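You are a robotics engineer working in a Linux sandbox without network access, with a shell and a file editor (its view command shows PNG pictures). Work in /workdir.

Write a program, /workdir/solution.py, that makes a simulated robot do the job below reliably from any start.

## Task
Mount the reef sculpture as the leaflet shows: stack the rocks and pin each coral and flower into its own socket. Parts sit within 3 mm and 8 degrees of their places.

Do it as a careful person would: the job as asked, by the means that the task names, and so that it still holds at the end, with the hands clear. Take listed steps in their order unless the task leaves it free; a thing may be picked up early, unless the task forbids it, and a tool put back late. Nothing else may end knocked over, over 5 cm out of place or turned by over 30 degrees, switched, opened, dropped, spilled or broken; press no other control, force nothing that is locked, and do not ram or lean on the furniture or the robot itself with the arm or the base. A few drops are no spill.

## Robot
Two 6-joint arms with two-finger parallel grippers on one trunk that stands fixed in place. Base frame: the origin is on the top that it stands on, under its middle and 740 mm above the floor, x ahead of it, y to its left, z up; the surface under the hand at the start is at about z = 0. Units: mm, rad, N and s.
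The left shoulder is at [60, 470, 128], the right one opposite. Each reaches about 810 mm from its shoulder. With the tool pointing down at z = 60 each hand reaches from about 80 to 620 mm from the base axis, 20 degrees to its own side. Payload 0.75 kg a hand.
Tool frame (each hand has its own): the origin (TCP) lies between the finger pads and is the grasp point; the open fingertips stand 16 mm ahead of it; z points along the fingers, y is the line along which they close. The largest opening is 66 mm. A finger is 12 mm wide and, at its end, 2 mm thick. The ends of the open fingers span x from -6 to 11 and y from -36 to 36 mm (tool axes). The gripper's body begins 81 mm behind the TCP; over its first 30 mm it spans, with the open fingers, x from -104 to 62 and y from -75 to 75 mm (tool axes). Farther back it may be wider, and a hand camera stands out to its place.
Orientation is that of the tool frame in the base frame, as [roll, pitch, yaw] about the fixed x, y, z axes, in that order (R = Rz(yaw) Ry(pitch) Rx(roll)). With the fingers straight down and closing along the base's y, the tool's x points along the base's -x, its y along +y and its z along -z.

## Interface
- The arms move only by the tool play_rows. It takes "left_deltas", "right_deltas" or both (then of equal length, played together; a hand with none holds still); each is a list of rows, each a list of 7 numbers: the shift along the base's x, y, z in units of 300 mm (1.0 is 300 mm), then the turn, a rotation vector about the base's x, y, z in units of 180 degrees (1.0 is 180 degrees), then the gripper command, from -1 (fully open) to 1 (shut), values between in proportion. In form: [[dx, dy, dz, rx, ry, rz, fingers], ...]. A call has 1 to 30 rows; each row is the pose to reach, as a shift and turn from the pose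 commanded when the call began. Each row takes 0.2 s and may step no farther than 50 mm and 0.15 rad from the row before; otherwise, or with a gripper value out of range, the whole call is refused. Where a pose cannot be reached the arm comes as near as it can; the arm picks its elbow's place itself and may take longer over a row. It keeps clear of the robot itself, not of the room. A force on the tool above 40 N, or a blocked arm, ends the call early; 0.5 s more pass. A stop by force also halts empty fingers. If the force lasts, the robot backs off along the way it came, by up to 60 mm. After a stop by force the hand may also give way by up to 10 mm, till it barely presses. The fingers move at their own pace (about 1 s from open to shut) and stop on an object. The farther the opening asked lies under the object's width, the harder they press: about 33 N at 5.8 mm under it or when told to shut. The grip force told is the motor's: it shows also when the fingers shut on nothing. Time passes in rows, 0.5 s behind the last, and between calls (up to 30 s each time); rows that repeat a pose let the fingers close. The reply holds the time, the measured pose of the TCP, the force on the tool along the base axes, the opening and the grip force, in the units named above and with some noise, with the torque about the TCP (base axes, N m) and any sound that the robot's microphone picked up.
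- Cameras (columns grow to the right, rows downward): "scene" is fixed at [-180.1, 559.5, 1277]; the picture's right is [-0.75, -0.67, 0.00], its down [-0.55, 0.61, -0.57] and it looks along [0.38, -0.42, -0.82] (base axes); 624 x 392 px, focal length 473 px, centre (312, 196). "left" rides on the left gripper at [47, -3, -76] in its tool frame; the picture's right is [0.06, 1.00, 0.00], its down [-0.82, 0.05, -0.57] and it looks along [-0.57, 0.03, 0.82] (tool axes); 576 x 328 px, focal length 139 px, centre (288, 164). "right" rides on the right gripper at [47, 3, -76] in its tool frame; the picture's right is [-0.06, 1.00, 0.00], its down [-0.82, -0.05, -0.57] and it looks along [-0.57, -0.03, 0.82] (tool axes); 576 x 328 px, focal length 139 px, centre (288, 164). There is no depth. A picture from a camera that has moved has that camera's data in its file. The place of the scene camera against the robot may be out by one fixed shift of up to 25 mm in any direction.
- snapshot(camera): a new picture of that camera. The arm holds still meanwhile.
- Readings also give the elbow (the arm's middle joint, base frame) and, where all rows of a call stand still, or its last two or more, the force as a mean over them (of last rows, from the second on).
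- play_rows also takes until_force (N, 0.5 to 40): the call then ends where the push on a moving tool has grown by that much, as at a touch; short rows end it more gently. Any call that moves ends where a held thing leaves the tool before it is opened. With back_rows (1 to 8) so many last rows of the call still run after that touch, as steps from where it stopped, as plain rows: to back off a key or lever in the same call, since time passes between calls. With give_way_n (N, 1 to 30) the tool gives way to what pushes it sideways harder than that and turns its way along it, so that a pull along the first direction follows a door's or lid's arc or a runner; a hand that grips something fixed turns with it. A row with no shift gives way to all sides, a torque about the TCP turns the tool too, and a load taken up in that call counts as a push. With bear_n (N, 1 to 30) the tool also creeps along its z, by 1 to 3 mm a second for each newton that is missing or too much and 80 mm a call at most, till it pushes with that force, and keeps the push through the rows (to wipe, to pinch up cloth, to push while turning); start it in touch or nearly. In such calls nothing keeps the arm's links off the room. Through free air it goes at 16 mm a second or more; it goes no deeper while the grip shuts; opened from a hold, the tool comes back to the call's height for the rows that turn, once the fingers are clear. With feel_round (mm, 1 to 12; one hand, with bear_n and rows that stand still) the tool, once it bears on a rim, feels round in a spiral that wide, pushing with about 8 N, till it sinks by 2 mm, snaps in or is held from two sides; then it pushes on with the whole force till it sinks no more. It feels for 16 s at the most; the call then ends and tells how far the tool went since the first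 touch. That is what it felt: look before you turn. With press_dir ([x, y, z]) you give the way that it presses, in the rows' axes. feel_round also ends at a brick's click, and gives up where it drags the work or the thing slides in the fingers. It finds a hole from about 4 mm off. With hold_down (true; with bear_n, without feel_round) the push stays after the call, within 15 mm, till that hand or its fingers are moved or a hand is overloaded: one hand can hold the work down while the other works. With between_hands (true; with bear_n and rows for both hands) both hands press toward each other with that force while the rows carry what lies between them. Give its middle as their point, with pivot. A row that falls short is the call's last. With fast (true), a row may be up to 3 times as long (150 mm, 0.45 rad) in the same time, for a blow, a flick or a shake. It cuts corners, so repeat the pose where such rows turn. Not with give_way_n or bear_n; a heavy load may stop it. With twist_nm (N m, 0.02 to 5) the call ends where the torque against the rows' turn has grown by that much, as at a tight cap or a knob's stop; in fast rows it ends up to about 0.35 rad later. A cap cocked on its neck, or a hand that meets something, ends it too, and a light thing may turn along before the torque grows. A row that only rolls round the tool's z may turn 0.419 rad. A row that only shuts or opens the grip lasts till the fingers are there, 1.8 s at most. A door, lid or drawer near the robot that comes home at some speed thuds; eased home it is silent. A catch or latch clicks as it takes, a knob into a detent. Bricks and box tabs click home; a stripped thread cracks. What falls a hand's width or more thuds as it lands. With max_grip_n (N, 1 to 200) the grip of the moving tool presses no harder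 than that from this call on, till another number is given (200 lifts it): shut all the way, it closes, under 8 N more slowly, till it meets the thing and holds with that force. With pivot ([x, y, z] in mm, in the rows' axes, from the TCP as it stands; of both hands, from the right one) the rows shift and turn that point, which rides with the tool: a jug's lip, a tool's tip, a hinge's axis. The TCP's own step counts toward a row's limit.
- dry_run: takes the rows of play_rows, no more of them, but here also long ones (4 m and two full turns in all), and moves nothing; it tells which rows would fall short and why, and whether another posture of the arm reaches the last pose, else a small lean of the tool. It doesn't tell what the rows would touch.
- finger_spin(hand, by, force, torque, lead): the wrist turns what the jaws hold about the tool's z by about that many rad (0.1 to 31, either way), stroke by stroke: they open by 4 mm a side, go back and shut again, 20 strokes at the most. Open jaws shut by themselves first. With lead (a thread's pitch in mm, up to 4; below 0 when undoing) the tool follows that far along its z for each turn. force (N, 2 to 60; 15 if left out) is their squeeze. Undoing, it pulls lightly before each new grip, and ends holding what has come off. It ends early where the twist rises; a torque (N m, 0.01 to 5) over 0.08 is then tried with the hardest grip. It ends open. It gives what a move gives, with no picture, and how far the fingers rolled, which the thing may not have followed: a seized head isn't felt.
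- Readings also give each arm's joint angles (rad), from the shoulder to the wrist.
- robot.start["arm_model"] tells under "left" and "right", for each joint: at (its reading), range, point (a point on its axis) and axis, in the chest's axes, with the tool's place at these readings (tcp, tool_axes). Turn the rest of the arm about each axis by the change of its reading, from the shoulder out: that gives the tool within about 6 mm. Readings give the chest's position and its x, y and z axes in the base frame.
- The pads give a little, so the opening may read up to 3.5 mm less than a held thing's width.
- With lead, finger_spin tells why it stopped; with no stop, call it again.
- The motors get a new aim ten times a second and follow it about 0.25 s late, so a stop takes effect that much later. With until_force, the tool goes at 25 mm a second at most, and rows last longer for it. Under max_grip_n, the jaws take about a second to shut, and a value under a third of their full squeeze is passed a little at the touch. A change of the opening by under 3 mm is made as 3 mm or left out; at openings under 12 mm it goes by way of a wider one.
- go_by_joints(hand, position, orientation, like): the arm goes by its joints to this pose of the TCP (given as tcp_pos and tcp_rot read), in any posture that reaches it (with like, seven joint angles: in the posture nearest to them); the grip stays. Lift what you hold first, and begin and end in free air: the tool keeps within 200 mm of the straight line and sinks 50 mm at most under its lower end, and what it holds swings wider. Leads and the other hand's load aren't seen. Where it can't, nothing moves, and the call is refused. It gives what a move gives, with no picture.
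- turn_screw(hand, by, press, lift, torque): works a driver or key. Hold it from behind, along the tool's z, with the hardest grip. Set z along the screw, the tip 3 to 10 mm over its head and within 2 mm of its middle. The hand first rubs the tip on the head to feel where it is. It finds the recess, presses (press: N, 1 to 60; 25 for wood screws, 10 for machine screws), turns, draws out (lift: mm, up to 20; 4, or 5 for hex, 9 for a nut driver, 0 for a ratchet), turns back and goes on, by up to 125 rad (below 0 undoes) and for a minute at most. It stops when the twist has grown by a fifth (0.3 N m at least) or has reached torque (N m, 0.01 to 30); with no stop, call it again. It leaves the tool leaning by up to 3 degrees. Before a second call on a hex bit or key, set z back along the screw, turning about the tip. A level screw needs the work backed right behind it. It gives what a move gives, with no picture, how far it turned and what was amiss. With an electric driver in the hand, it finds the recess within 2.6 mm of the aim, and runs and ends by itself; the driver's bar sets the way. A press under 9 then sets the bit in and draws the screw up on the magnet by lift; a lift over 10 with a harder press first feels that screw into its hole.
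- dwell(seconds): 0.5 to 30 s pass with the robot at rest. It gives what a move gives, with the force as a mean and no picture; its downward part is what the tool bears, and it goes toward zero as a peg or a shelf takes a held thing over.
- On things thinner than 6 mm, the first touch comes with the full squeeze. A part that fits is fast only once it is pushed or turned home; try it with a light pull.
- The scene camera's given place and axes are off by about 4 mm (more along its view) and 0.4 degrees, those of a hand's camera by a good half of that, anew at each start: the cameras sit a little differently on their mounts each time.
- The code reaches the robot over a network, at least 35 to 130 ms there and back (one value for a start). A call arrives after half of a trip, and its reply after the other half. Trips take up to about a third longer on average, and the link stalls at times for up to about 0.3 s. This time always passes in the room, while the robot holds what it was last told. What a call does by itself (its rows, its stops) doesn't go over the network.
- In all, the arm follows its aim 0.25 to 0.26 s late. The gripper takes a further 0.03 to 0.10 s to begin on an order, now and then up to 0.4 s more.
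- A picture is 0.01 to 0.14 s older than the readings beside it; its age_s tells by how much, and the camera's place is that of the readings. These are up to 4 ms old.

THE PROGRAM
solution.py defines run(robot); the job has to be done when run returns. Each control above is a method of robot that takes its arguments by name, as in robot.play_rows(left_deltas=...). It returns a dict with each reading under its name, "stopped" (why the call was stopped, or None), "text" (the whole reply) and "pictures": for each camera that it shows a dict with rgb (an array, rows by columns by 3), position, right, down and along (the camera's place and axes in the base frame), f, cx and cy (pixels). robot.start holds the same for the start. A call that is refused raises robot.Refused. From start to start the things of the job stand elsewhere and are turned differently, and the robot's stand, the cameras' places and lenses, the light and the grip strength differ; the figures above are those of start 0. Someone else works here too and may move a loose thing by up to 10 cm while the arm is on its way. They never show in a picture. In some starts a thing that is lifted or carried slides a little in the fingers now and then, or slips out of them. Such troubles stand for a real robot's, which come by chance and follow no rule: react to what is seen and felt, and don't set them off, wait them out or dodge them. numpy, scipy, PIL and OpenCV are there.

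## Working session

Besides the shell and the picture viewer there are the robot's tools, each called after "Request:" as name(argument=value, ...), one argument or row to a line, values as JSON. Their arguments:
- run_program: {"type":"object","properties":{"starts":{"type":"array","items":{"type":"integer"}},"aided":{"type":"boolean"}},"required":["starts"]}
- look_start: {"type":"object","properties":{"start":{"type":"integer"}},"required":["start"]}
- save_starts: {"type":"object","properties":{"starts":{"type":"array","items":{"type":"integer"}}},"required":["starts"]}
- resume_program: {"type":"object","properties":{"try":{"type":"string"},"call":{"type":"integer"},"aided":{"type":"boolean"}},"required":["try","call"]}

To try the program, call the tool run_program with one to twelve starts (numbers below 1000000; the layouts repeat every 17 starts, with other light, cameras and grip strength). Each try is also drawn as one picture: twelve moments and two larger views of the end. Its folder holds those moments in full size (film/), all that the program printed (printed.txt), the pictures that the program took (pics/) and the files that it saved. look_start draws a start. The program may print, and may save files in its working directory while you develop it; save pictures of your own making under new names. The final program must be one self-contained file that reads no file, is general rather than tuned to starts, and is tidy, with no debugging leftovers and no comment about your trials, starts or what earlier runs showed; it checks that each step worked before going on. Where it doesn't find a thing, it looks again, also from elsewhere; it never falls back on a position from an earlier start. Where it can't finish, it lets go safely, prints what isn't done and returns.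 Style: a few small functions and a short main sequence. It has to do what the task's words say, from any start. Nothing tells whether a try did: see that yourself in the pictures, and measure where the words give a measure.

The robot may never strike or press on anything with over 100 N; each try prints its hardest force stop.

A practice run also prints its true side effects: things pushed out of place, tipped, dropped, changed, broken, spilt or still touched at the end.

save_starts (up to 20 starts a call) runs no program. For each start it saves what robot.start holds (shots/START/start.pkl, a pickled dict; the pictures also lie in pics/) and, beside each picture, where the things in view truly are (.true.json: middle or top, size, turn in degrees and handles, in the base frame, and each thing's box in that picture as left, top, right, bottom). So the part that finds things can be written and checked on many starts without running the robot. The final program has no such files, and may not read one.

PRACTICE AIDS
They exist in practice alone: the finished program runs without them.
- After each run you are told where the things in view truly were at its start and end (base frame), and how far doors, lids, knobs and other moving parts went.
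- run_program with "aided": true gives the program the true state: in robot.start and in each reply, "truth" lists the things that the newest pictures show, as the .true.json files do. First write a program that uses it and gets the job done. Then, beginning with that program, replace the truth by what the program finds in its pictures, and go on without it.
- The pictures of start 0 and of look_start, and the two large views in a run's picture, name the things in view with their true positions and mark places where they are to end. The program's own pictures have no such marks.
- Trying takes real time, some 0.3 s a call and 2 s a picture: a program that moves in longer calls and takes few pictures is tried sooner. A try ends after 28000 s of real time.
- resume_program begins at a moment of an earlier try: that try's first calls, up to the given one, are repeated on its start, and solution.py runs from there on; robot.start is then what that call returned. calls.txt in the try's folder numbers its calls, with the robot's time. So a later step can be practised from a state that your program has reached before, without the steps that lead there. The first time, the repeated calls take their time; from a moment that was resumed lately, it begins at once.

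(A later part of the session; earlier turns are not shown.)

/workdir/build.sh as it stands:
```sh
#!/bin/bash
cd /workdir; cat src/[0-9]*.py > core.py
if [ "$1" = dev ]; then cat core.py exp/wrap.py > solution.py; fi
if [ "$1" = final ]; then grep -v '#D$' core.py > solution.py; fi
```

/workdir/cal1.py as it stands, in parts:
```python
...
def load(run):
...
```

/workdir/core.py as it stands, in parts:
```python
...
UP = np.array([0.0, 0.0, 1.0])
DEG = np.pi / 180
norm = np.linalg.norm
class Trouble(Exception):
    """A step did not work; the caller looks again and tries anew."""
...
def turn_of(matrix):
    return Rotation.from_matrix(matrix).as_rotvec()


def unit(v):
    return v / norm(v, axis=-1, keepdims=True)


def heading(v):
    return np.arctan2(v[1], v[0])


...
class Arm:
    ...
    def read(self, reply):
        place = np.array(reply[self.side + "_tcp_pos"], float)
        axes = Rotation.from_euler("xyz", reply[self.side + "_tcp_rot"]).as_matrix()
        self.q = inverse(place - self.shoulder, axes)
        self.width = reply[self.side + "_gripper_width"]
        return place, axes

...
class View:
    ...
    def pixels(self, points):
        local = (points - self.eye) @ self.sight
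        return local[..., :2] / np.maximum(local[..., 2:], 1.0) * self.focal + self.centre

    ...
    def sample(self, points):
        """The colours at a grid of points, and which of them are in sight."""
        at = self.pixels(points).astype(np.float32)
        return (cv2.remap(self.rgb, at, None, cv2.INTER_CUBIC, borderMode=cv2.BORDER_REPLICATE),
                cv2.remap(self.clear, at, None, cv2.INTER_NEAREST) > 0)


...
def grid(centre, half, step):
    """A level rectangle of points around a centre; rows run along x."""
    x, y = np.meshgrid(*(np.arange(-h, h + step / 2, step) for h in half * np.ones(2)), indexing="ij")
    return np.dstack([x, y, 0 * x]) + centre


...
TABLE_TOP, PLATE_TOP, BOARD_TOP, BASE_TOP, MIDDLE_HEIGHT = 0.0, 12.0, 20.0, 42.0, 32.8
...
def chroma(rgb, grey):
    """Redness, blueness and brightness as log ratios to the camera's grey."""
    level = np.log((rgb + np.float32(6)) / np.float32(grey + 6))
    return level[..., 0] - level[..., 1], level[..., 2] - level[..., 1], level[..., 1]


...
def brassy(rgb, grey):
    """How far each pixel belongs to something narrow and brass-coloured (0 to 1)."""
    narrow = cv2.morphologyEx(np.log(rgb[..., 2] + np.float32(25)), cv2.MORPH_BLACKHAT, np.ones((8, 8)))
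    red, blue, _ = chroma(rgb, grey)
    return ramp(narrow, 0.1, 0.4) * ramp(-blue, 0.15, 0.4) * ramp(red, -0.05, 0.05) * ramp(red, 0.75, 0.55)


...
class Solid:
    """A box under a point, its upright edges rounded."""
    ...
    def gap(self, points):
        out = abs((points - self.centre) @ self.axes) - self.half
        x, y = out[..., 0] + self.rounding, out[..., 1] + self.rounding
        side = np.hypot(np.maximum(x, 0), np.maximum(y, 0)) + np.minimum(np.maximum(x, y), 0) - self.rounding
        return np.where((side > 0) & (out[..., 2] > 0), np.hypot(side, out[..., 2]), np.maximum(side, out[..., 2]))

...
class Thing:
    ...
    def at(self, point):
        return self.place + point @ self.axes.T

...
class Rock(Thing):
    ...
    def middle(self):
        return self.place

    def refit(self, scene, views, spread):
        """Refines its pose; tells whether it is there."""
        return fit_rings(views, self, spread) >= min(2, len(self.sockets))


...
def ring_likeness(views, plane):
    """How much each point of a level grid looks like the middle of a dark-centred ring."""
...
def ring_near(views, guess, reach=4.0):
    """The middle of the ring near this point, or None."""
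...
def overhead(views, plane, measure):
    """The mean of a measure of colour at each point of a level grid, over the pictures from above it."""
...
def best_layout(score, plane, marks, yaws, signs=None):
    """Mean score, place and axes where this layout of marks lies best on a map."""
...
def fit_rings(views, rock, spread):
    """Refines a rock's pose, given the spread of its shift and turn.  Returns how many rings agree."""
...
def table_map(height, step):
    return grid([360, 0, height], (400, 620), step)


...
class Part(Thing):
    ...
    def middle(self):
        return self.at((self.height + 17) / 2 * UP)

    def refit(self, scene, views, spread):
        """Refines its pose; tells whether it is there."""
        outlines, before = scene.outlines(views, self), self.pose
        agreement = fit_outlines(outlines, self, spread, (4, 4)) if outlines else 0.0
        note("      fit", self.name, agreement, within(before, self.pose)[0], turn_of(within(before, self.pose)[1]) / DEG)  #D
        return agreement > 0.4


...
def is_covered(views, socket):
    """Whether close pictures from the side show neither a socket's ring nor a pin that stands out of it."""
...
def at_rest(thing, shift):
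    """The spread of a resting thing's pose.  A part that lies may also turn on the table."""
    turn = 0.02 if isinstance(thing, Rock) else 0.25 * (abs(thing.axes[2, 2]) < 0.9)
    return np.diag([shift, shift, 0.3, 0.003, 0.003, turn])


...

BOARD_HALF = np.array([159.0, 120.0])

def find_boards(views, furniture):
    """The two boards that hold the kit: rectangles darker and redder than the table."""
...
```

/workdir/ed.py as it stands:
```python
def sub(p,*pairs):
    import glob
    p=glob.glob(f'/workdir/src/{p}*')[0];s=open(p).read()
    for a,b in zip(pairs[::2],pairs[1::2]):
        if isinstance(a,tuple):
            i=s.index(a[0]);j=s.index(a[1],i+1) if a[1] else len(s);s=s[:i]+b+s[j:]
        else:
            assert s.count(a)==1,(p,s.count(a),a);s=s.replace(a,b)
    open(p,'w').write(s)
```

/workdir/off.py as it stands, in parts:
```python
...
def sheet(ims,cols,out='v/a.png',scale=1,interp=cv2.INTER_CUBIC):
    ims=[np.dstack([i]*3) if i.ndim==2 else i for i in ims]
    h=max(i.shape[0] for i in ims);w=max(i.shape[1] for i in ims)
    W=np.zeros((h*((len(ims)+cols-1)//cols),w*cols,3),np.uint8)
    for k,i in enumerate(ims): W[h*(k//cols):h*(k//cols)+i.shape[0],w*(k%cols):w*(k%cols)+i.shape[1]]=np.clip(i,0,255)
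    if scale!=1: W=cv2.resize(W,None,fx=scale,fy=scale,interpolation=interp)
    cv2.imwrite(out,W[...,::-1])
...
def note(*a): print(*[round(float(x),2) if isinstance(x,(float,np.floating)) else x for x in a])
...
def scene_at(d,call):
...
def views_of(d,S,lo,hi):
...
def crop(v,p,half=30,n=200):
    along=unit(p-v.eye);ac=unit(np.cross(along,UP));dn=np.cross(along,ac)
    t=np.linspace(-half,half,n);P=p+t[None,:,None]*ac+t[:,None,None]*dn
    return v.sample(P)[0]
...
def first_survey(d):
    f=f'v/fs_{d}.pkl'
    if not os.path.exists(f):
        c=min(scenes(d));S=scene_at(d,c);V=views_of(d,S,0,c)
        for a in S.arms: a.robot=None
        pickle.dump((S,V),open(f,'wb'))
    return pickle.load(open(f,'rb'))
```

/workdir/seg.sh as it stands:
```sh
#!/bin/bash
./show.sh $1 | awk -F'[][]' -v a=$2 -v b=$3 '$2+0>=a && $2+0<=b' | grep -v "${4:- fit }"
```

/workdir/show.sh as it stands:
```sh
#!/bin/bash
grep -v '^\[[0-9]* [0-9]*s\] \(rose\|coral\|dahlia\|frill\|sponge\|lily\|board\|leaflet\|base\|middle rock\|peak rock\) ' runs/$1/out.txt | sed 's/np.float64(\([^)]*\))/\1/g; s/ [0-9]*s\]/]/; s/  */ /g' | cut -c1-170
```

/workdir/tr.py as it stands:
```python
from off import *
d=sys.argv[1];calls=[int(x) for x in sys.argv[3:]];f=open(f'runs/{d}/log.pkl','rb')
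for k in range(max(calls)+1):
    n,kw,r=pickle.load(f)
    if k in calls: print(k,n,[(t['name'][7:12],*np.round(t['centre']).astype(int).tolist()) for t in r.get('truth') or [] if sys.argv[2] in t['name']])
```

View /workdir/v/a.png

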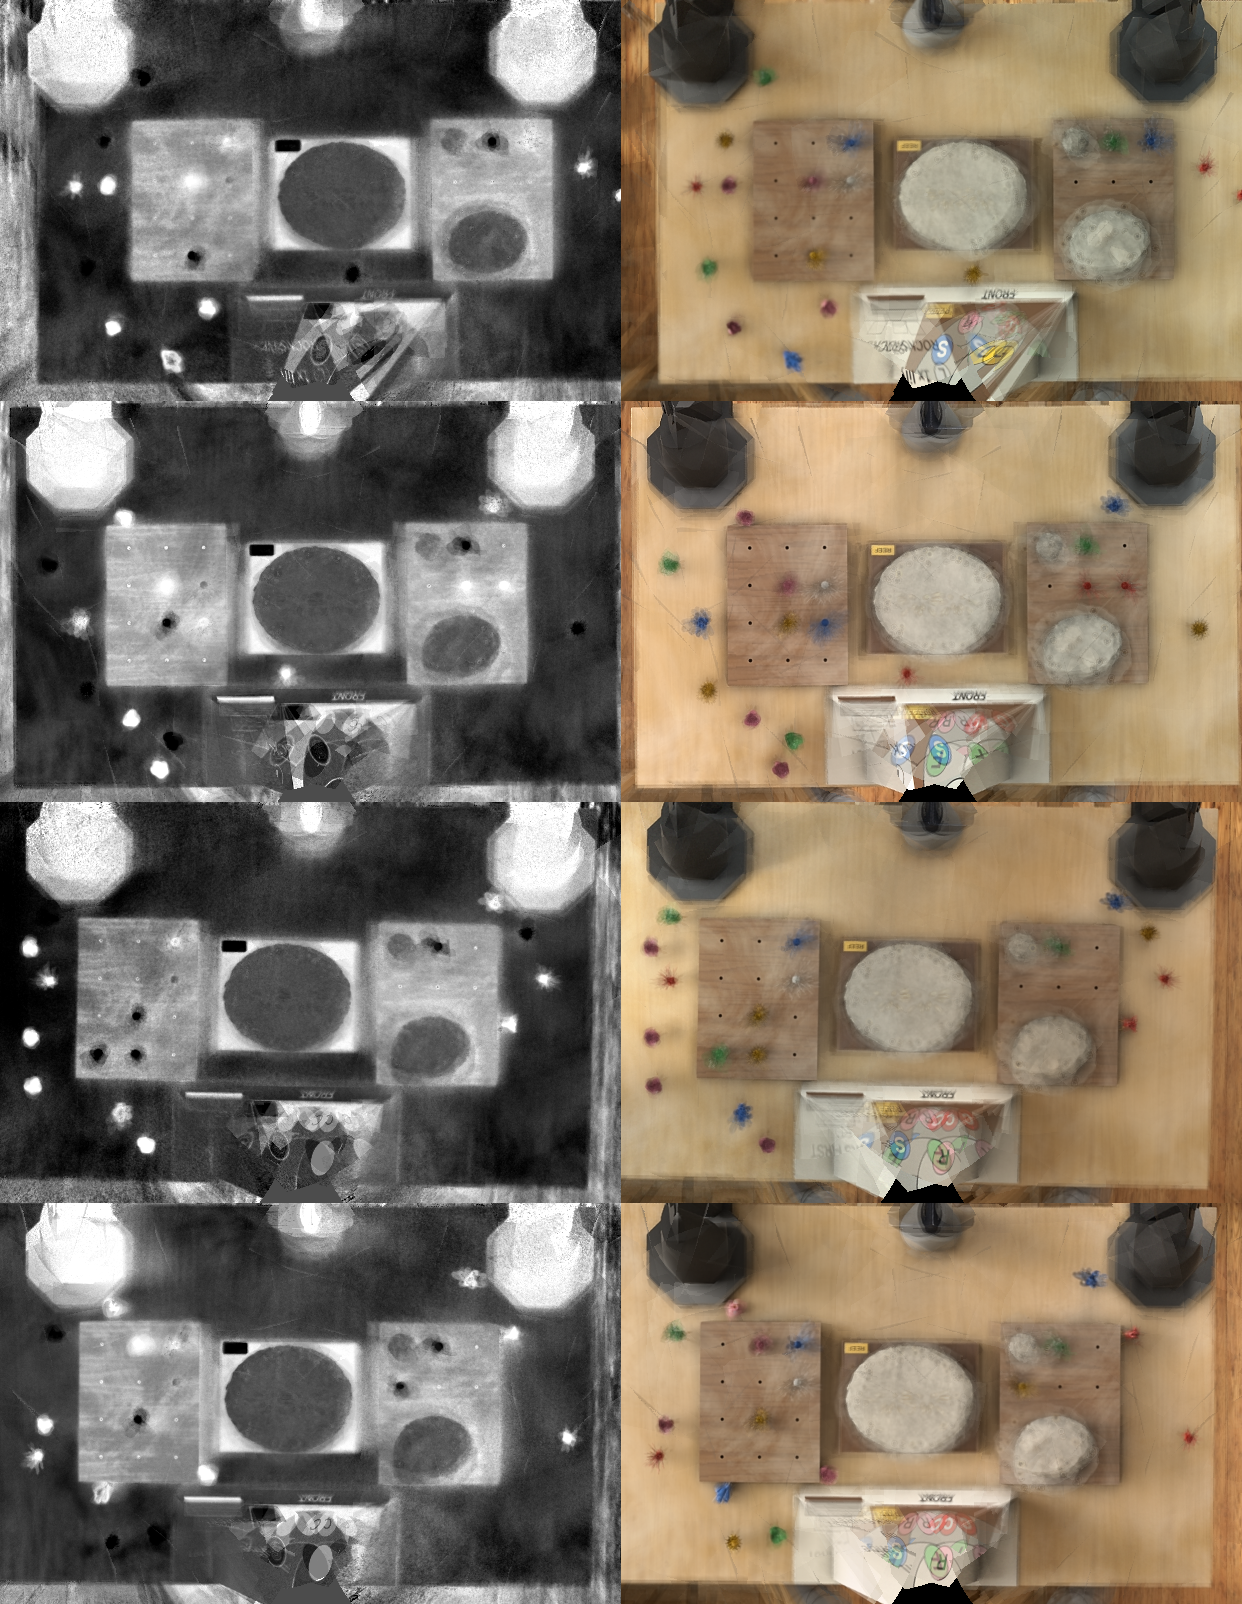

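```bash
cd /workdir; export OMP_NUM_THREADS=1 OPENBLAS_NUM_THREADS=1; python3 - <<'E'
from ed import sub
sub('45','''    score = np.minimum(score - np.percentile(score, 30), 0.08)
''','''    score = np.clip(score - np.percentile(score, 30), 0, 0.07)
''',
'''    marks = np.vstack([np.c_[edge * BOARD_HALF + np.trunc(edge) * out, 0 * edge[:, 0]] for out in (-4, -12, 4, 12)])
''','''    marks = np.vstack([np.c_[edge * BOARD_HALF + np.trunc(edge) * out, 0 * edge[:, 0]] for out in (-3, -8, -60, 3, 8)])
''','np.repeat([1, 1, -1, -1], len(edge))','np.repeat([1, 1, 1, -1, -1], len(edge))')
E
./build.sh; cat > b1.py <<'E'
from off import *
import glob
for d in sorted(glob.glob('runs/021*')+glob.glob('runs/016*')):
    d=d[5:];S,V=first_survey(d);V=list(V.values());o=[]
    core.note=lambda *a:o.append((round(float(a[1]),3),*((a[2]-S.base.place)@S.base.axes)[:2].round().tolist(),round(float(a[3]-heading(S.base.axes[:,0])/DEG),1)))
    find_boards(V,S.furniture[1:]);print(d,sorted(o,key=lambda x:x[2]))
E
python3 b1.py
```

```text
016_start0 [(0.023, 13.0, -304.0, 0.5), (0.022, 8.0, 308.0, 0.5)]
016_start14 [(0.025, 10.0, -301.0, 0.4), (0.019, 10.0, 309.0, -1.6)]
016_start15 [(0.026, 12.0, -303.0, 0.3), (0.022, 8.0, 305.0, 0.3)]
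016_start2 [(0.027, 11.0, -300.0, 1.1), (0.019, 8.0, 311.0, 1.1)]
016_start4 [(0.026, 10.0, -304.0, 0.1), (0.022, 13.0, 304.0, 0.1)]
016_start9 [(0.024, 9.0, -305.0, 0.4), (0.021, 8.0, 305.0, 0.4)]
021_start1 [(0.025, 6.0, -303.0, 0.4), (0.019, 6.0, 303.0, 0.4)]
021_start10 [(0.026, 9.0, -303.0, -0.2), (0.021, 12.0, 307.0, -0.2)]
021_start11 [(0.025, 11.0, -302.0, 0.2), (0.018, 7.0, 312.0, 0.2)]
021_start12 [(0.027, 6.0, -303.0, -0.0), (0.02, 7.0, 309.0, -0.0)]
021_start13 [(0.026, 10.0, -306.0, -0.3), (0.022, 8.0, 306.0, -0.3)]
021_start14 [(0.025, 9.0, -301.0, 0.4), (0.018, 10.0, 311.0, -1.1)]
021_start16 [(0.026, 21.0, -293.0, -0.1), (0.019, 10.0, 311.0, -2.1)]
021_start3 [(0.019, 250.0, -563.0, 0.5), (0.024, 12.0, -303.0, -0.0)]
021_start4 [(0.026, 9.0, -305.0, -0.1), (0.021, 10.0, 305.0, -0.1)]
021_start5 [(0.025, 9.0, -309.0, 0.2), (0.025, 9.0, 301.0, 0.2)]
021_start6 [(0.024, 5.0, -305.0, 0.2), (0.022, 9.0, 305.0, 0.2)]
021_start8 [(0.025, 12.0, -304.0, -0.4), (0.022, 8.0, 304.0, -0.4)]
```

```bash
cd /workdir; export OMP_NUM_THREADS=1 OPENBLAS_NUM_THREADS=1; python3 - <<'E'
from ed import sub
sub('35','np.pad(np.float32(score), rim)','np.pad(np.float32(score), rim, "edge")')
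E
./build.sh; python3 b1.py | grep 'start3\|start16\|start11'; cat > b2.py <<'E'
from off import *
def board_tint(rgb, grey):
    red, blue, light = chroma(rgb, grey)
    return np.clip(0.75 * red + 0.66 * blue - 0.1 * light, -0.06, 0.14)
ims=[];core.note=lambda *a:0
for d in ('021_start3','021_start16'):
    S,V=first_survey(d);V=list(V.values());plane=table_map(20,1.0)[180:620]
    B=find_boards(V,S.furniture[1:])
    rgb=np.ascontiguousarray(np.dstack([overhead(V,plane,lambda c,g:c[...,k]) for k in range(3)]))
    for b in B:
        pts=np.array([b.centre+b.axes@(b.half*[i,j,1]) for i,j in((1,1),(1,-1),(-1,-1),(-1,1))])-plane[0,0]
        cv2.polylines(rgb,[np.rint(pts[:,1::-1]).astype(np.int32)],True,(0,0,255),1)
    ims.append(rgb)
sheet(ims,1)
E
python3 b2.py
```

```text
021_start11 [(0.025, 11.0, -302.0, 0.2), (0.018, 7.0, 312.0, 0.2)]
021_start16 [(0.026, 21.0, -293.0, -0.1), (0.019, 10.0, 311.0, -2.1)]
021_start3 [(0.024, 12.0, -303.0, -0.0), (0.018, 7.0, 309.0, -0.0)]
```

View /workdir/v/a.png

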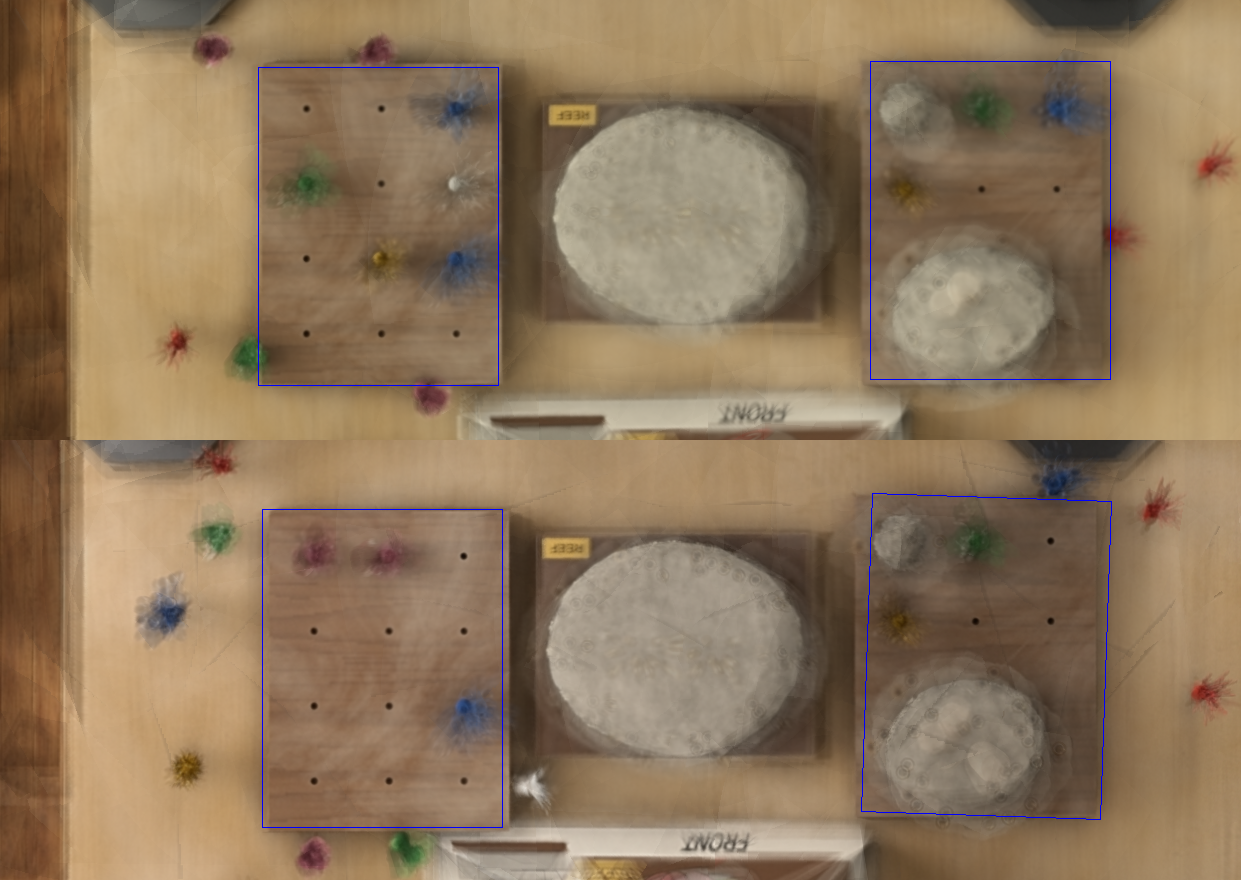

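```bash
cd /workdir; export OMP_NUM_THREADS=1 OPENBLAS_NUM_THREADS=1; python3 - <<'E'
from ed import sub
sub('45',('def find_boards','def disc_kind'),'''def board_tint(rgb, grey):
    red, blue, light = chroma(rgb, grey)
    return np.clip(0.75 * red + 0.66 * blue - 0.1 * light, -0.06, 0.14)


def board_rim(*steps):
    """Points along a board's edge, at each of these steps outward."""
    edge = np.array([(s, t, 0) for t in np.linspace(-0.9, 0.9, 19) for s in (-1, 1)])
    edge = np.vstack([edge, edge[:, [1, 0, 2]]])
    return np.vstack([edge * np.r_[BOARD_HALF, 0] + np.trunc(edge) * step for step in steps])


def find_boards(views, furniture):
    """The two boards that hold the kit: rectangles darker and redder than the table, with a sharp upper edge."""
    plane = table_map(BOARD_TOP, 3.0)
    score = cv2.blur(overhead(views, plane, board_tint), (3, 3))
    score = np.clip(score - np.percentile(score, 30), 0, 0.07)
    for solid in furniture:
        score[solid.gap(plane) < 30] = 0
    boards = []
    for _ in range(2):
        contrast, place, axes = best_layout(score, plane, board_rim(-60, -10, -4, 4, 10), np.arange(-45, 45, 1.5) * DEG,
                                            np.repeat([1, 1, 1, -1, -1], len(board_rim(0))))
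        if contrast < 0.008:
            raise Trouble("a board is not in sight")
        near = grid(place, abs(axes[:2, :2]) @ BOARD_HALF + 20, 1.0)
        shade = cv2.GaussianBlur(overhead(views, near, lambda rgb, grey: chroma(rgb, grey)[2]), (0, 0), 1.0)
        _, place, axes = best_layout(np.minimum(np.hypot(*np.gradient(shade)), 0.06), near, board_rim(0),
                                     heading(axes[:, 0]) + np.arange(-4, 4, 0.4) * DEG)
        note("board", contrast, place, heading(axes[:, 0]) / DEG)  #D
        boards.append(Solid(place, axes, BOARD_HALF, BOARD_TOP))
        score[boards[-1].gap(plane - UP) < 0] = 0
    return boards


''')
E
./build.sh; time python3 b1.py; python3 b2.py
```

```text
016_start0 [(0.023, 15.0, -300.0, -0.2), (0.023, 6.0, 301.0, 0.2)]
016_start14 [(0.024, 9.0, -300.0, -0.3), (0.02, 10.0, 300.0, 0.1)]
016_start15 [(0.026, 15.0, -300.0, -0.4), (0.023, 5.0, 300.0, 0.4)]
016_start2 [(0.028, 15.0, -301.0, -0.4), (0.019, 15.0, 301.0, -0.0)]
016_start4 [(0.026, 15.0, -300.0, 0.2), (0.022, 6.0, 302.0, -0.2)]
016_start9 [(0.024, 12.0, -301.0, -0.3), (0.022, 14.0, 300.0, 0.1)]
021_start1 [(0.025, 5.0, -300.0, 0.1), (0.02, 16.0, 300.0, -0.2)]
021_start10 [(0.025, 15.0, -300.0, -0.1), (0.021, 10.0, 300.0, -0.1)]
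021_start11 [(0.025, 15.0, -300.0, -0.3), (0.019, 15.0, 301.0, -0.1)]
021_start12 [(0.027, 13.0, -300.0, 0.1), (0.02, 5.0, 300.0, 0.1)]
021_start13 [(0.026, 5.0, -300.0, 0.0), (0.022, 14.0, 301.0, -0.2)]
021_start14 [(0.024, 10.0, -300.0, -0.3), (0.019, 10.0, 300.0, 0.1)]
021_start16 [(0.026, 24.0, -286.0, 0.0), (0.02, 15.0, 300.0, 0.0)]
021_start3 [(0.024, 9.0, -300.0, -0.1), (0.019, 11.0, 300.0, 0.1)]
021_start4 [(0.027, 14.0, -300.0, 0.0), (0.021, 6.0, 301.0, -0.4)]
021_start5 [(0.025, 15.0, -300.0, 0.3), (0.025, 15.0, 301.0, 0.3)]
021_start6 [(0.025, 14.0, -300.0, -0.3), (0.023, 5.0, 300.0, -0.1)]
021_start8 [(0.025, 15.0, -300.0, -0.1), (0.023, 15.0, 300.0, 0.1)]
real	1m18.835s
user	1m19.023s
sys	0m1.362s
```

```bash
cd /workdir; export OMP_NUM_THREADS=1 OPENBLAS_NUM_THREADS=1; sed -i 's/BOARD_HALF = np.array(\[159.0, 120.0\])/BOARD_HALF = np.array([155.0, 120.0])/' src/45*; ./build.sh; python3 b1.py | cut -d' ' -f3,4,5,7,8,9 | tr '\n' ' '; ./seg.sh 021_start5 1245 1292 | grep -v dropped | head -50
```

```text
19.0, -300.0, 0.1), 2.0, 301.0, -0.2)] 15.0, -300.0, -0.0), 14.0, 300.0, 0.1)] 19.0, -300.0, 0.0), 1.0, 300.0, 0.0)] 19.0, -300.0, -0.0), 2.0, 300.0, -0.0)] 19.0, -300.0, 0.1), 1.0, 301.0, -0.4)] 20.0, -300.0, 0.1), 1.0, 300.0, 0.1)] 19.0, -300.0, -0.3), 1.0, 300.0, -0.3)] 19.0, -300.0, -0.3), 14.0, 300.0, -0.1)] 18.0, -300.0, 0.2), 1.0, 301.0, 0.1)] 17.0, -301.0, -0.0), 1.0, 300.0, 0.1)] 1.0, -300.0, 0.1), 18.0, 300.0, 0.2)] 20.0, -300.0, 0.0), 1.0, 300.0, 0.1)] 15.0, -286.0, 0.0), 15.0, 300.0, 0.0)] 4.0, -300.0, -0.1), 15.0, 300.0, 0.1)] 18.0, -300.0, 0.0), 2.0, 298.0, 0.2)] 19.0, -300.0, 0.1), 19.0, 300.0, -0.1)] 1.0, -300.0, 0.2), 1.0, 300.0, -0.1)] 19.0, -300.0, -0.1), 1.0, 300.0, -0.1)] [1245] in [ 0.3 2. -0.2]
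[1249] seated frill True [-0.9 -0. -0.9]
[1249] ===== lily peak rock [ 0. 0. -13.]
[1255] lily [(0.75, 0), (0.61, 54), (0.61, 54), (0.59, 54)]
[1255] examined lily True [ 317.1 -166.3 6.7] 0 -82
[1255] grip lily left score 9.5 pick 7.3 hold 36.0 50.0
[1266] at grip [ 0.5 -0.5 2.8]
[1270] hold [ 0.5 -1.5 0.6] [ 0.1 -2.5 -0.1] 37.5
[1270] seat plan 7.28 (5.410520681182422, 0.0)
[1272] hold [ 0.5 -0.5 -0.6] [-0.1 -1.2 0. ] 37.5
[1272] ring True [-1.5 0.4 -0. ]
[1275] hold [ 0.7 -1. -0.7] [ 0.1 -2. -0. ] 37.5
[1275] ring True [-1.5 0.6 0. ]
[1277] over (0, 0) [-0.1 -0.2 18.6]
[1281] in [ 0.5 -1.3 -1.2]
[1290] covered 0.0 False
[1290] covered 0.0 True
[1290] TROUBLE the lily does not sit right
```

```bash
cd /workdir; export OMP_NUM_THREADS=1 OPENBLAS_NUM_THREADS=1; sed -i 's/BOARD_HALF = np.array(\[155.0, 120.0\])/BOARD_HALF = np.array([164.0, 120.0])/' src/45*; ./build.sh; python3 - <<'E'
from off import *
ims=[]
for d,c in (('021_start5',1290),('021_start13',1100),('016_start4',1381)):
    S=scene_at(d,c);V=views_of(d,S,c-9,c)
    for k,v in list(V.items())[-3:]:
        ims.append(crop(v,S.peak.place+8*UP,36,260));print(d,k,round(norm(v.eye-S.peak.place)),unit(v.eye-S.peak.place)[2].round(2),ring_near([v],S.peak.place))
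    V=views_of(d,S,c-20,c-14)
    v=list(V.values())[-1];ims.append(crop(v,S.peak.place+8*UP,36,260))
sheet(ims,4)
E
```

```text
021_start5 1286 137 0.73 None
021_start5 1288 137 0.51 [351.87  59.88 112.59]
021_start5 1290 146 0.94 None
021_start13 1096 138 0.73 None
021_start13 1098 138 0.51 [349.98  63.43 111.33]
021_start13 1100 147 0.94 None
016_start4 1377 140 0.73 [350.31  60.2  111.61]
016_start4 1379 141 0.5 None
016_start4 1381 147 0.94 None
```

View /workdir/v/a.png

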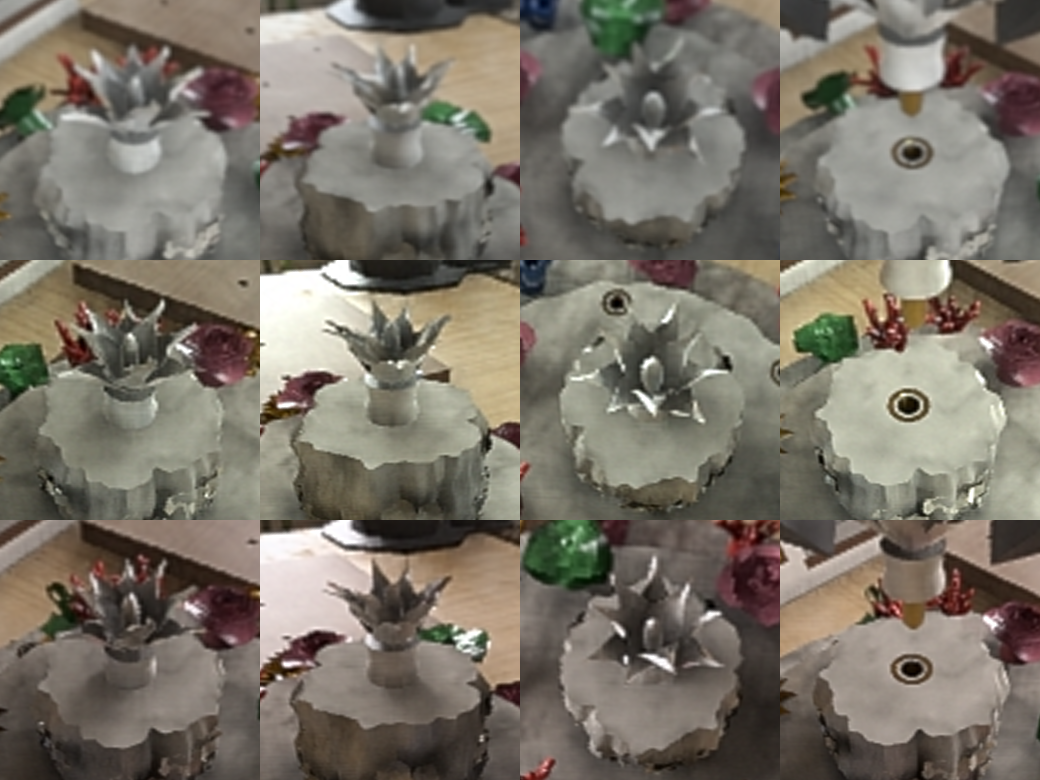

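```bash
cd /workdir; export OMP_NUM_THREADS=1 OPENBLAS_NUM_THREADS=1; cat > l1.py <<'E'
from off import *
import glob,re
for d in sorted(glob.glob('runs/021*')+glob.glob('runs/016*')):
    d=d[5:];T=open(f'runs/{d}/out.txt',errors='ignore').read();o=[]
    for pat in (r'\[(\d+) \d+s\] seated peak',r'\[(\d+) \d+s\] +covered'):
        m=re.findall(pat,T)
        if not m: continue
        c=int(m[0]);S=scene_at(d,c+1);V=views_of(d,S,c-6,c);p=S.peak.place
        o.append([round(float(ring_likeness([v],grid(p,13,0.5))[18:-18,18:-18].max()),2) for v in V.values() if norm(v.eye-p)<200 and unit(v.eye-p)[2]<2])
    print(d,o)
E
python3 l1.py
```

```text
016_start0 [[0.69, 0.5, 0.78], [-0.1, -0.05, 0.02]]
016_start14 [[0.77, 0.29, 0.78], [-0.09, -0.08, 0.05]]
016_start15 [[0.64, 0.36, 0.78], [-0.05, -0.04, 0.16]]
016_start2 [[0.76, 0.43, 0.78], [-0.1, -0.02, 0.06]]
016_start4 [[0.78, 0.51, 0.72], [0.14, 0.08, 0.15]]
016_start9 [[0.57, 0.26, 0.78], [-0.09, 0.0, 0.08]]
021_start1 [[0.65, 0.42, 0.78], [-0.1, 0.02, -0.03]]
021_start10 [[0.78, 0.35, 0.78], [-0.1, 0.03, -0.01]]
021_start11 [[0.73, 0.36, 0.78], [-0.1, -0.07, 0.01]]
021_start12 [[0.71, 0.49, 0.78], [-0.1, -0.09, 0.26]]
021_start13 [[0.78, 0.51, 0.4], [0.05, 0.21, 0.13]]
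021_start14 [[0.73, 0.34, 0.78], [-0.02, -0.07, 0.11]]
021_start16 [[0.78, 0.43, 0.78], [0.04, 0.13, 0.2]]
021_start3 [[0.71, 0.35, 0.4], [0.09, 0.11, 0.09]]
021_start4 [[0.78, 0.57, 0.77], [0.2, 0.1, 0.04]]
021_start5 [[0.65, 0.29, 0.26], [0.01, 0.15, -0.05]]
021_start6 [[0.72, 0.4, 0.78], [-0.1, 0.04, 0.03]]
021_start8 [[0.78, 0.68, 0.26], [-0.1, 0.04, -0.07]]
```

```bash
cd /workdir; export OMP_NUM_THREADS=1 OPENBLAS_NUM_THREADS=1; python3 - <<'E'
from ed import sub
sub('40',('def is_covered','def resting_poses'),'''def is_covered(views, socket):
    """Whether close pictures show neither a socket's ring nor a pin that stands out of it."""
    close = [view for view in views if norm(view.eye - socket) < 200 and view.sample(grid(socket, 9, 3))[1].all()]
    rings = [ring_likeness([view], grid(socket, 13, 0.5))[18:-18, 18:-18].max() for view in close]
    pins = [brassy(view.sample(grid(socket + 3 * UP, 18, 1.2))[0], view.arm.grey)[11:-11, 11:-11].mean() for view in close]
    note("      covered", np.array(rings) * 100, np.array(pins) * 100)  #D
    return len(close) > 1 and np.mean(rings) < 0.28 and np.mean(pins) < 0.08


''')
E
grep -an '===== frill base' runs/021_start5/out.txt | cut -c1-80; ./seg.sh 021_start5 286 470 XXX | grep -v dropped | head -70
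```

```text
90:[260 369s] ===== frill base [ 85.6 -34.3 -13. ]
100:[289 421s] ===== frill base [ 85.6 -34.3 -13. ]
123:[397 553s] ===== frill base [ 85.6 -34.3 -13. ]
146:[506 699s] ===== frill base [ 85.6 -34.3 -13. ]
257:[715 1026s] ===== frill base [-52.9  90.  -13. ]
[289] ===== frill base [ 85.6 -34.3 -13. ]
[295] frill [(0.87, 64), (0.84, 64), (0.76, 180), (0.73, 64)]
[295] examined frill True [ 135.3 -105.4 2.3] 64 64
[295] grip frill left score 5.43 pick 6.44 hold -15.0 46.0
[298] fit frill 0.9 [-0.4 -8.1 0.7] [-15.8 -0. -7.7]
[298] TROUBLE the frill is not where it was
[397] ===== frill base [ 85.6 -34.3 -13. ]
[403] frill [(0.88, 64), (0.87, 64), (0.78, 64), (0.75, 64)]
[403] examined frill True [ 137.5 -105.9 2. ] 64 68
[403] grip frill left score 5.42 pick 6.42 hold -15.0 46.0
[407] fit frill 0.89 [-0.3 -8.4 0.4] [-15.6 0. -7.6]
[407] TROUBLE the frill is not where it was
```

```bash
cd /workdir; export OMP_NUM_THREADS=1 OPENBLAS_NUM_THREADS=1; ./seg.sh 021_start5 506 580 XXX | grep -v dropped | head -50;  python3 tr.py 021_start5 lettuce 291 295 298 399 403 407 508 512 | cut -c1-60;  python3 - <<'E'
from off import *
f=open('runs/021_start5/log.pkl','rb');last=None
for k in range(1790):
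    try:n,kw,r=pickle.load(f)
    except: break
    for t in r.get('truth') or []:
        c=np.round(t['centre']).astype(int)
        if 'lettuce' in t['name'] and norm(c[:2]-[435,26])<15 and (last is None or norm(c-last)>1.5): print(k,c,end='; ');last=c
E
```

```text
[506] ===== frill base [ 85.6 -34.3 -13. ]
[512] frill [(0.89, 64), (0.88, 64), (0.74, 180), (0.73, 64)]
[512] examined frill True [ 136.6 -106.1 2.1] 64 68
[512] grip frill left score 5.43 pick 6.42 hold -15.0 46.0
[515] fit frill 0.9 [-0.5 -7.5 0.9] [-15.1 0. -7.4]
[521] at grip [0.4 0. 0.1]
[525] fit frill 0.93 [1. 1.5 0.1] [ 0.3 0.8 -0. ]
[525] hold [ 1. -1.2 0.9] [-0.2 0.8 -0.1] 32.9
[525] seat plan 3.51 (3.141592653589793, 0.0)
[527] fit frill 0.94 [-0.5 0.4 -0.8] [0. 0.3 0. ]
[527] hold [ 0.5 -0.4 -0.8] [-0. 0.3 -0. ] 32.9
[527] ring True [-0.4 -0.3 -0. ]
[532] fit frill 0.93 [-0.2 0.2 1.3] [ 0. 0.1 -0. ]
[532] hold [ 0.2 -0.2 1.3] [-0. 0.1 -0. ] 32.9
[532] ring False None
[536] over (0, 0) [-0.6 0.5 15.8]
[538] held up [ 2.7 -0.9 13.6]
[542] fit frill 0.94 [-0. 0.1 1. ] [-0. 0. -0.]
[542] hold [ 0. -0.1 1. ] [0. 0. 0.] 32.9
[542] ring False None
[544] over (0, 0) [-0. -0.4 16.4]
[546] held up [ 4.1 -0.7 13.8]
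[551] fit frill 0.94 [ 0.2 -0. 0.6] [-0. -0. 0.]
[551] hold [-0.2 0. 0.6] [ 0. -0. 0.] 32.9
[551] ring False None
[554] over (2.5, 0) [-0.4 -0.9 18.2]
[556] held up [ 5.6 -1.9 12.2]
[561] fit frill 0.95 [ 0.6 -0.2 -0.8] [-0. 0.5 -0. ]
[561] hold [-0.6 0.2 -0.8] [0. 0.5 0. ] 32.9
[561] ring False None
[564] over (-2.5, 0) [ 0.1 0.3 17.3]
[568] in [ 4.7 1.1 -0.3]
[572] fit frill 0.91 [ 0.9 -0.3 -5.8] [-0. -0.1 0. ]
[572] seated frill True [ 0.9 -0.3 -5.8]
[572] ===== coral base [ 52.9 -90. -13. ]
[579] coral [(0.73, 0), (0.45, 66), (0.43, 66), (0.42, 66)]
[579] dahlia [(0.82, 0), (0.57, 58), (0.57, 58), (0.56, 58)]
[579] examined coral True [ 352.5 -420. 0.1] 0 -106
[579] grip coral right score 8.89 pick 6.94 hold 36.0 46.0
291 snapshot [('lettu', 470, -315, 27), ('lettu', 245, 360, 
295 snapshot [('lettu', 470, -315, 27), ('lettu', 245, 360, 
298 snapshot [('lettu', 470, -315, 27), ('lettu', 245, 360, 
399 snapshot [('lettu', 470, -315, 27), ('lettu', 245, 360, 
403 snapshot [('lettu', 470, -315, 27), ('lettu', 245, 360, 
407 snapshot [('lettu', 470, -315, 27), ('lettu', 245, 360, 
508 snapshot [('lettu', 470, -315, 27), ('lettu', 245, 360, 
512 snapshot [('lettu', 470, -315, 27), ('lettu', 245, 360, 
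528 [437  25 101]; 529 [436  25  89]; 530 [437  24  83]; 531 [436  25  79]; 533 [435  26  68]; 534 [434  26  62]; 535 [435  25  63]; 537 [435  24  61]; 538 [437  24  61]; 540 [434  27  83]; 541 [434  25  77]; 543 [434  25  70]; 544 [435  24  63]; 545 [436  24  61]; 548 [431  27  84]; 549 [433  25  81]; 550 [432  26  79]; 552 [430  28  68]; 553 [430  27  65]; 554 [430  24  65]; 555 [431  24  61]; 556 [434  23  60]; 558 [427  28  88]; 559 [429  25  82]; 560 [429  25  77]; 562 [433  27  70]; 563 [434  25  68]; 564 [433  26  66]; 565 [435  26  59]; 566 [436  25  58]; 567 [432  27  56]; 568 [433  27  53]; 570 [431  25  53]; 
```

```bash
cd /workdir; ./seg.sh 021_start10 98 222 XXX | grep -v dropped | head -20; grep -a '\] middle rock' runs/021_start10/out.txt | cut -c1-120; python3 tr.py 021_start10 middle 98 103 105 107 109 210 217 | cut -c1-60; for a in "1 754 764" "10 830 844" "5 975 988" "5 850 865"; do set -- $a; echo "-- $1"; ./seg.sh 021_start$1 $2 $3; done
```

```text
[100] ===== middle rock base [ 0. 0. 32.8]
[107] examined middle rock True [444.8 251.1 53.1] 0 16
[107] grip middle rock left score 9.64 pick 7.42 hold 20.0 38.0
[109] TROUBLE the middle rock is not where it was
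[208] ===== middle rock base [ 0. 0. 32.8]
[215] examined middle rock True [444.7 250.8 53.3] 0 17
[215] grip middle rock left score 9.63 pick 7.41 hold 20.0 38.0
[217] TROUBLE the middle rock is not where it was
[100 105s] middle rock [0.29] [444.4 251.   53.2] [-0.  -0.   6.2] 6
[208 258s] middle rock [0.29] [444.5 250.9  53. ] [-0.   0.1  6.1] 6
[316 399s] middle rock [0.29] [444.5 250.9  53. ] [0.  0.  6.2] 6
98 snapshot [('rock', 445, 250, 46)]
103 snapshot [('rock', 445, 250, 46)]
105 snapshot [('rock', 445, 250, 46)]
107 snapshot [('rock', 445, 250, 46)]
109 snapshot [('rock', 445, 250, 46)]
210 play_rows [('rock', 445, 250, 46)]
217 snapshot [('rock', 445, 250, 46)]
-- 1
[757] at grip [ 0.7 0.4 -0.3]
[761] hold [-0.8 0.5 -3.1] [-0.1 0. -0. ] 31.7
[761] seat plan 4.22 (1.0471975511965976, 0.0)
[763] hold [-0.6 0.2 0.8] [-0.1 -0.3 -0. ] 31.7
[763] ring False None
[764] hold [-0.4 0.1 0.8] [-0. -0.2 -0. ] 31.7
[764] ring False None
[764] TROUBLE the place of the frill is not where it was
-- 10
[836] at grip [1.4 0.8 0.7]
[840] hold [ 0.4 0. -0.1] [ 0.1 0.5 -0. ] 32.0
[840] seat plan 6.6 (5.585053606381854, 0.0)
[842] hold [ 0.6 -0.7 -0.7] [ 0. -0.7 0. ] 32.0
[842] ring False None
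[844] hold [-0.1 -0.3 -0.3] [ 0.2 0.4 -0.1] 32.0
[844] ring False None
[844] TROUBLE the place of the coral is not where it was
-- 5
[980] at grip [ 0.4 0.1 -0.5]
[984] hold [-0. -0.2 -1.8] [0. 0.1 0. ] 31.9
[984] seat plan 2.61 (2.443460952792061, 0.0)
[987] hold [ 0.3 0. -1.2] [0. 0.1 0. ] 31.9
[987] ring False None
[988] hold [ 0.2 0. -1.1] [0. 0.1 0. ] 31.9
[988] ring False None
[988] TROUBLE the place of the coral is not where it was
-- 5
[853] in [ 0.4 -0.7 -1.6]
[857] seated coral True [-0.1 -0. -0.6]
[857] ===== coral middle rock [ 43.8 -35.8 -13. ]
[863] coral [(0.71, 0)]
[863] examined coral True [186.1 523.6 -0.2] 0 18
[863] grip coral left score 5.45 pick 6.67 hold -15.0 46.0
[864] short can: row 14 (row 14: the arm would meet the robot's body; short by 3.0 mm and 0.122 rad)
[865] TROUBLE the left arm cannot take that posture
```

```bash
cd /workdir; export OMP_NUM_THREADS=1 OPENBLAS_NUM_THREADS=1; for a in "1 745 754" "10 826 833" "5 965 975"; do set -- $a; ./seg.sh 021_start$1 $2 $3 | grep 'grip\|====='; done; python3 - <<'E'
from off import *
ims=[]
for d,c in (('021_start10',109),('021_start1',763),('021_start10',842),('021_start5',987)):
    S=scene_at(d,c);v=views_of(d,S,c,c)[c];im=v.rgb.copy()
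    for r in S.rocks:
        for s in r.sockets: cv2.circle(im,tuple(map(int,v.pixels(r.at(s)))),7,(255,0,0),1)
    ims.append(im)
    if c==109: print([ring_near([v],S.middle.at(s),8.0) for s in S.middle.sockets])
sheet(ims,2)
E
```

```text
[748] grip frill right score 6.0 pick 6.21 hold -15.0 46.0
[827] grip coral left score 8.79 pick 7.12 hold 30.0 46.0
[971] grip coral left score 4.86 pick 7.6 hold -30.0 46.0
[array([405.07, 210.59,  53.14]), array([400.05, 279.07,  53.13]), None, array([440.06, 311.73,  53.06]), None, array([484.3 , 291.25,  53.  ])]
```

View /workdir/v/a.png

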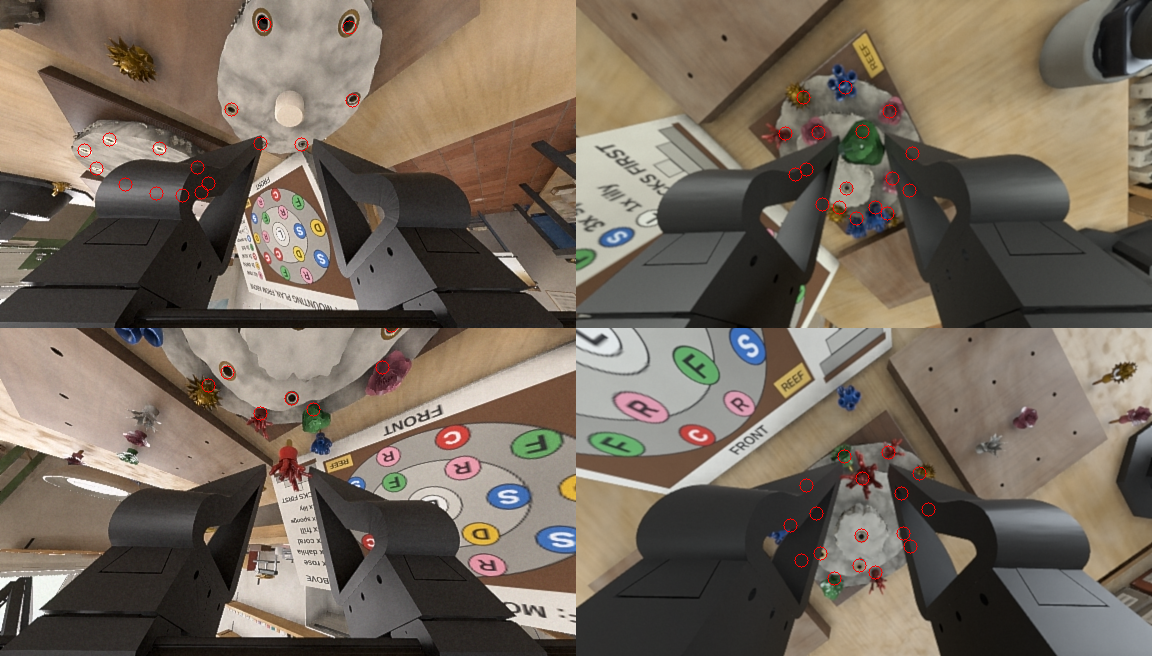

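```bash
cd /workdir; export OMP_NUM_THREADS=1 OPENBLAS_NUM_THREADS=1; python3 - <<'E'
from off import *
d,c='021_start10',109
S=scene_at(d,100);V=views_of(d,S,101,109);v=V.pop(109);r=S.middle
print(r.refit(S,list(V.values()),at_rest(r,3)),r.place,turn_of(r.axes)/DEG)
for s in r.sockets:
    p=ring_near([v],r.at(s),8.0);print(r.at(s),None if p is None else p-r.at(s))
print(fit_rings([v],r,at_rest(r,3)),r.place,turn_of(r.axes)/DEG)
E
```

```text
True [444.78 251.09  53.06] [-0.01  0.05  6.24]
[405.13 210.75  53.1 ] [-0.07 -0.2  -0.  ]
[397.35 281.92  53.09] [ 2.73 -2.87  0.  ]
[451.74 187.37  53.07] None
[437.82 314.81  53.05] [ 2.34 -3.07  0.  ]
[492.21 220.26  53.03] None
[484.43 291.44  53.02] [-0.13 -0.19  0.  ]
1 [445.69 250.29  53.07] [-0.02  0.08  5.18]
```

```bash
cd /workdir; export OMP_NUM_THREADS=1 OPENBLAS_NUM_THREADS=1; python3 - <<'E'
from off import *
d,c='021_start10',109
S=scene_at(d,100);V=views_of(d,S,101,109);v=V.pop(109);r=S.middle
r.refit(S,list(V.values()),at_rest(r,3));ims=[]
for s in r.sockets[[0,1,3,5]]:
    pl=grid(r.at(s),17,0.5);ims+=[v.sample(pl)[0]]
for s in r.sockets[[0,1,3,5]]:
    pl=grid(r.at(s),17,0.5);sc=ring_likeness([v],pl);ims+=[(sc+0.1)*280];print(sc.max(),sc[34,34],v.eye-r.at(s))
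sheet(ims,4,scale=3)
E
```

```text
0.685344167244849 0.685344167244849 [ -8.95  98.12 117.78]
0.21169092140945733 0.0 [ -1.17  26.94 117.79]
0.2511936075547162 0.0 [-41.64  -5.95 117.83]
0.7827652447844687 0.7823295776266778 [-88.26  17.43 117.86]
```

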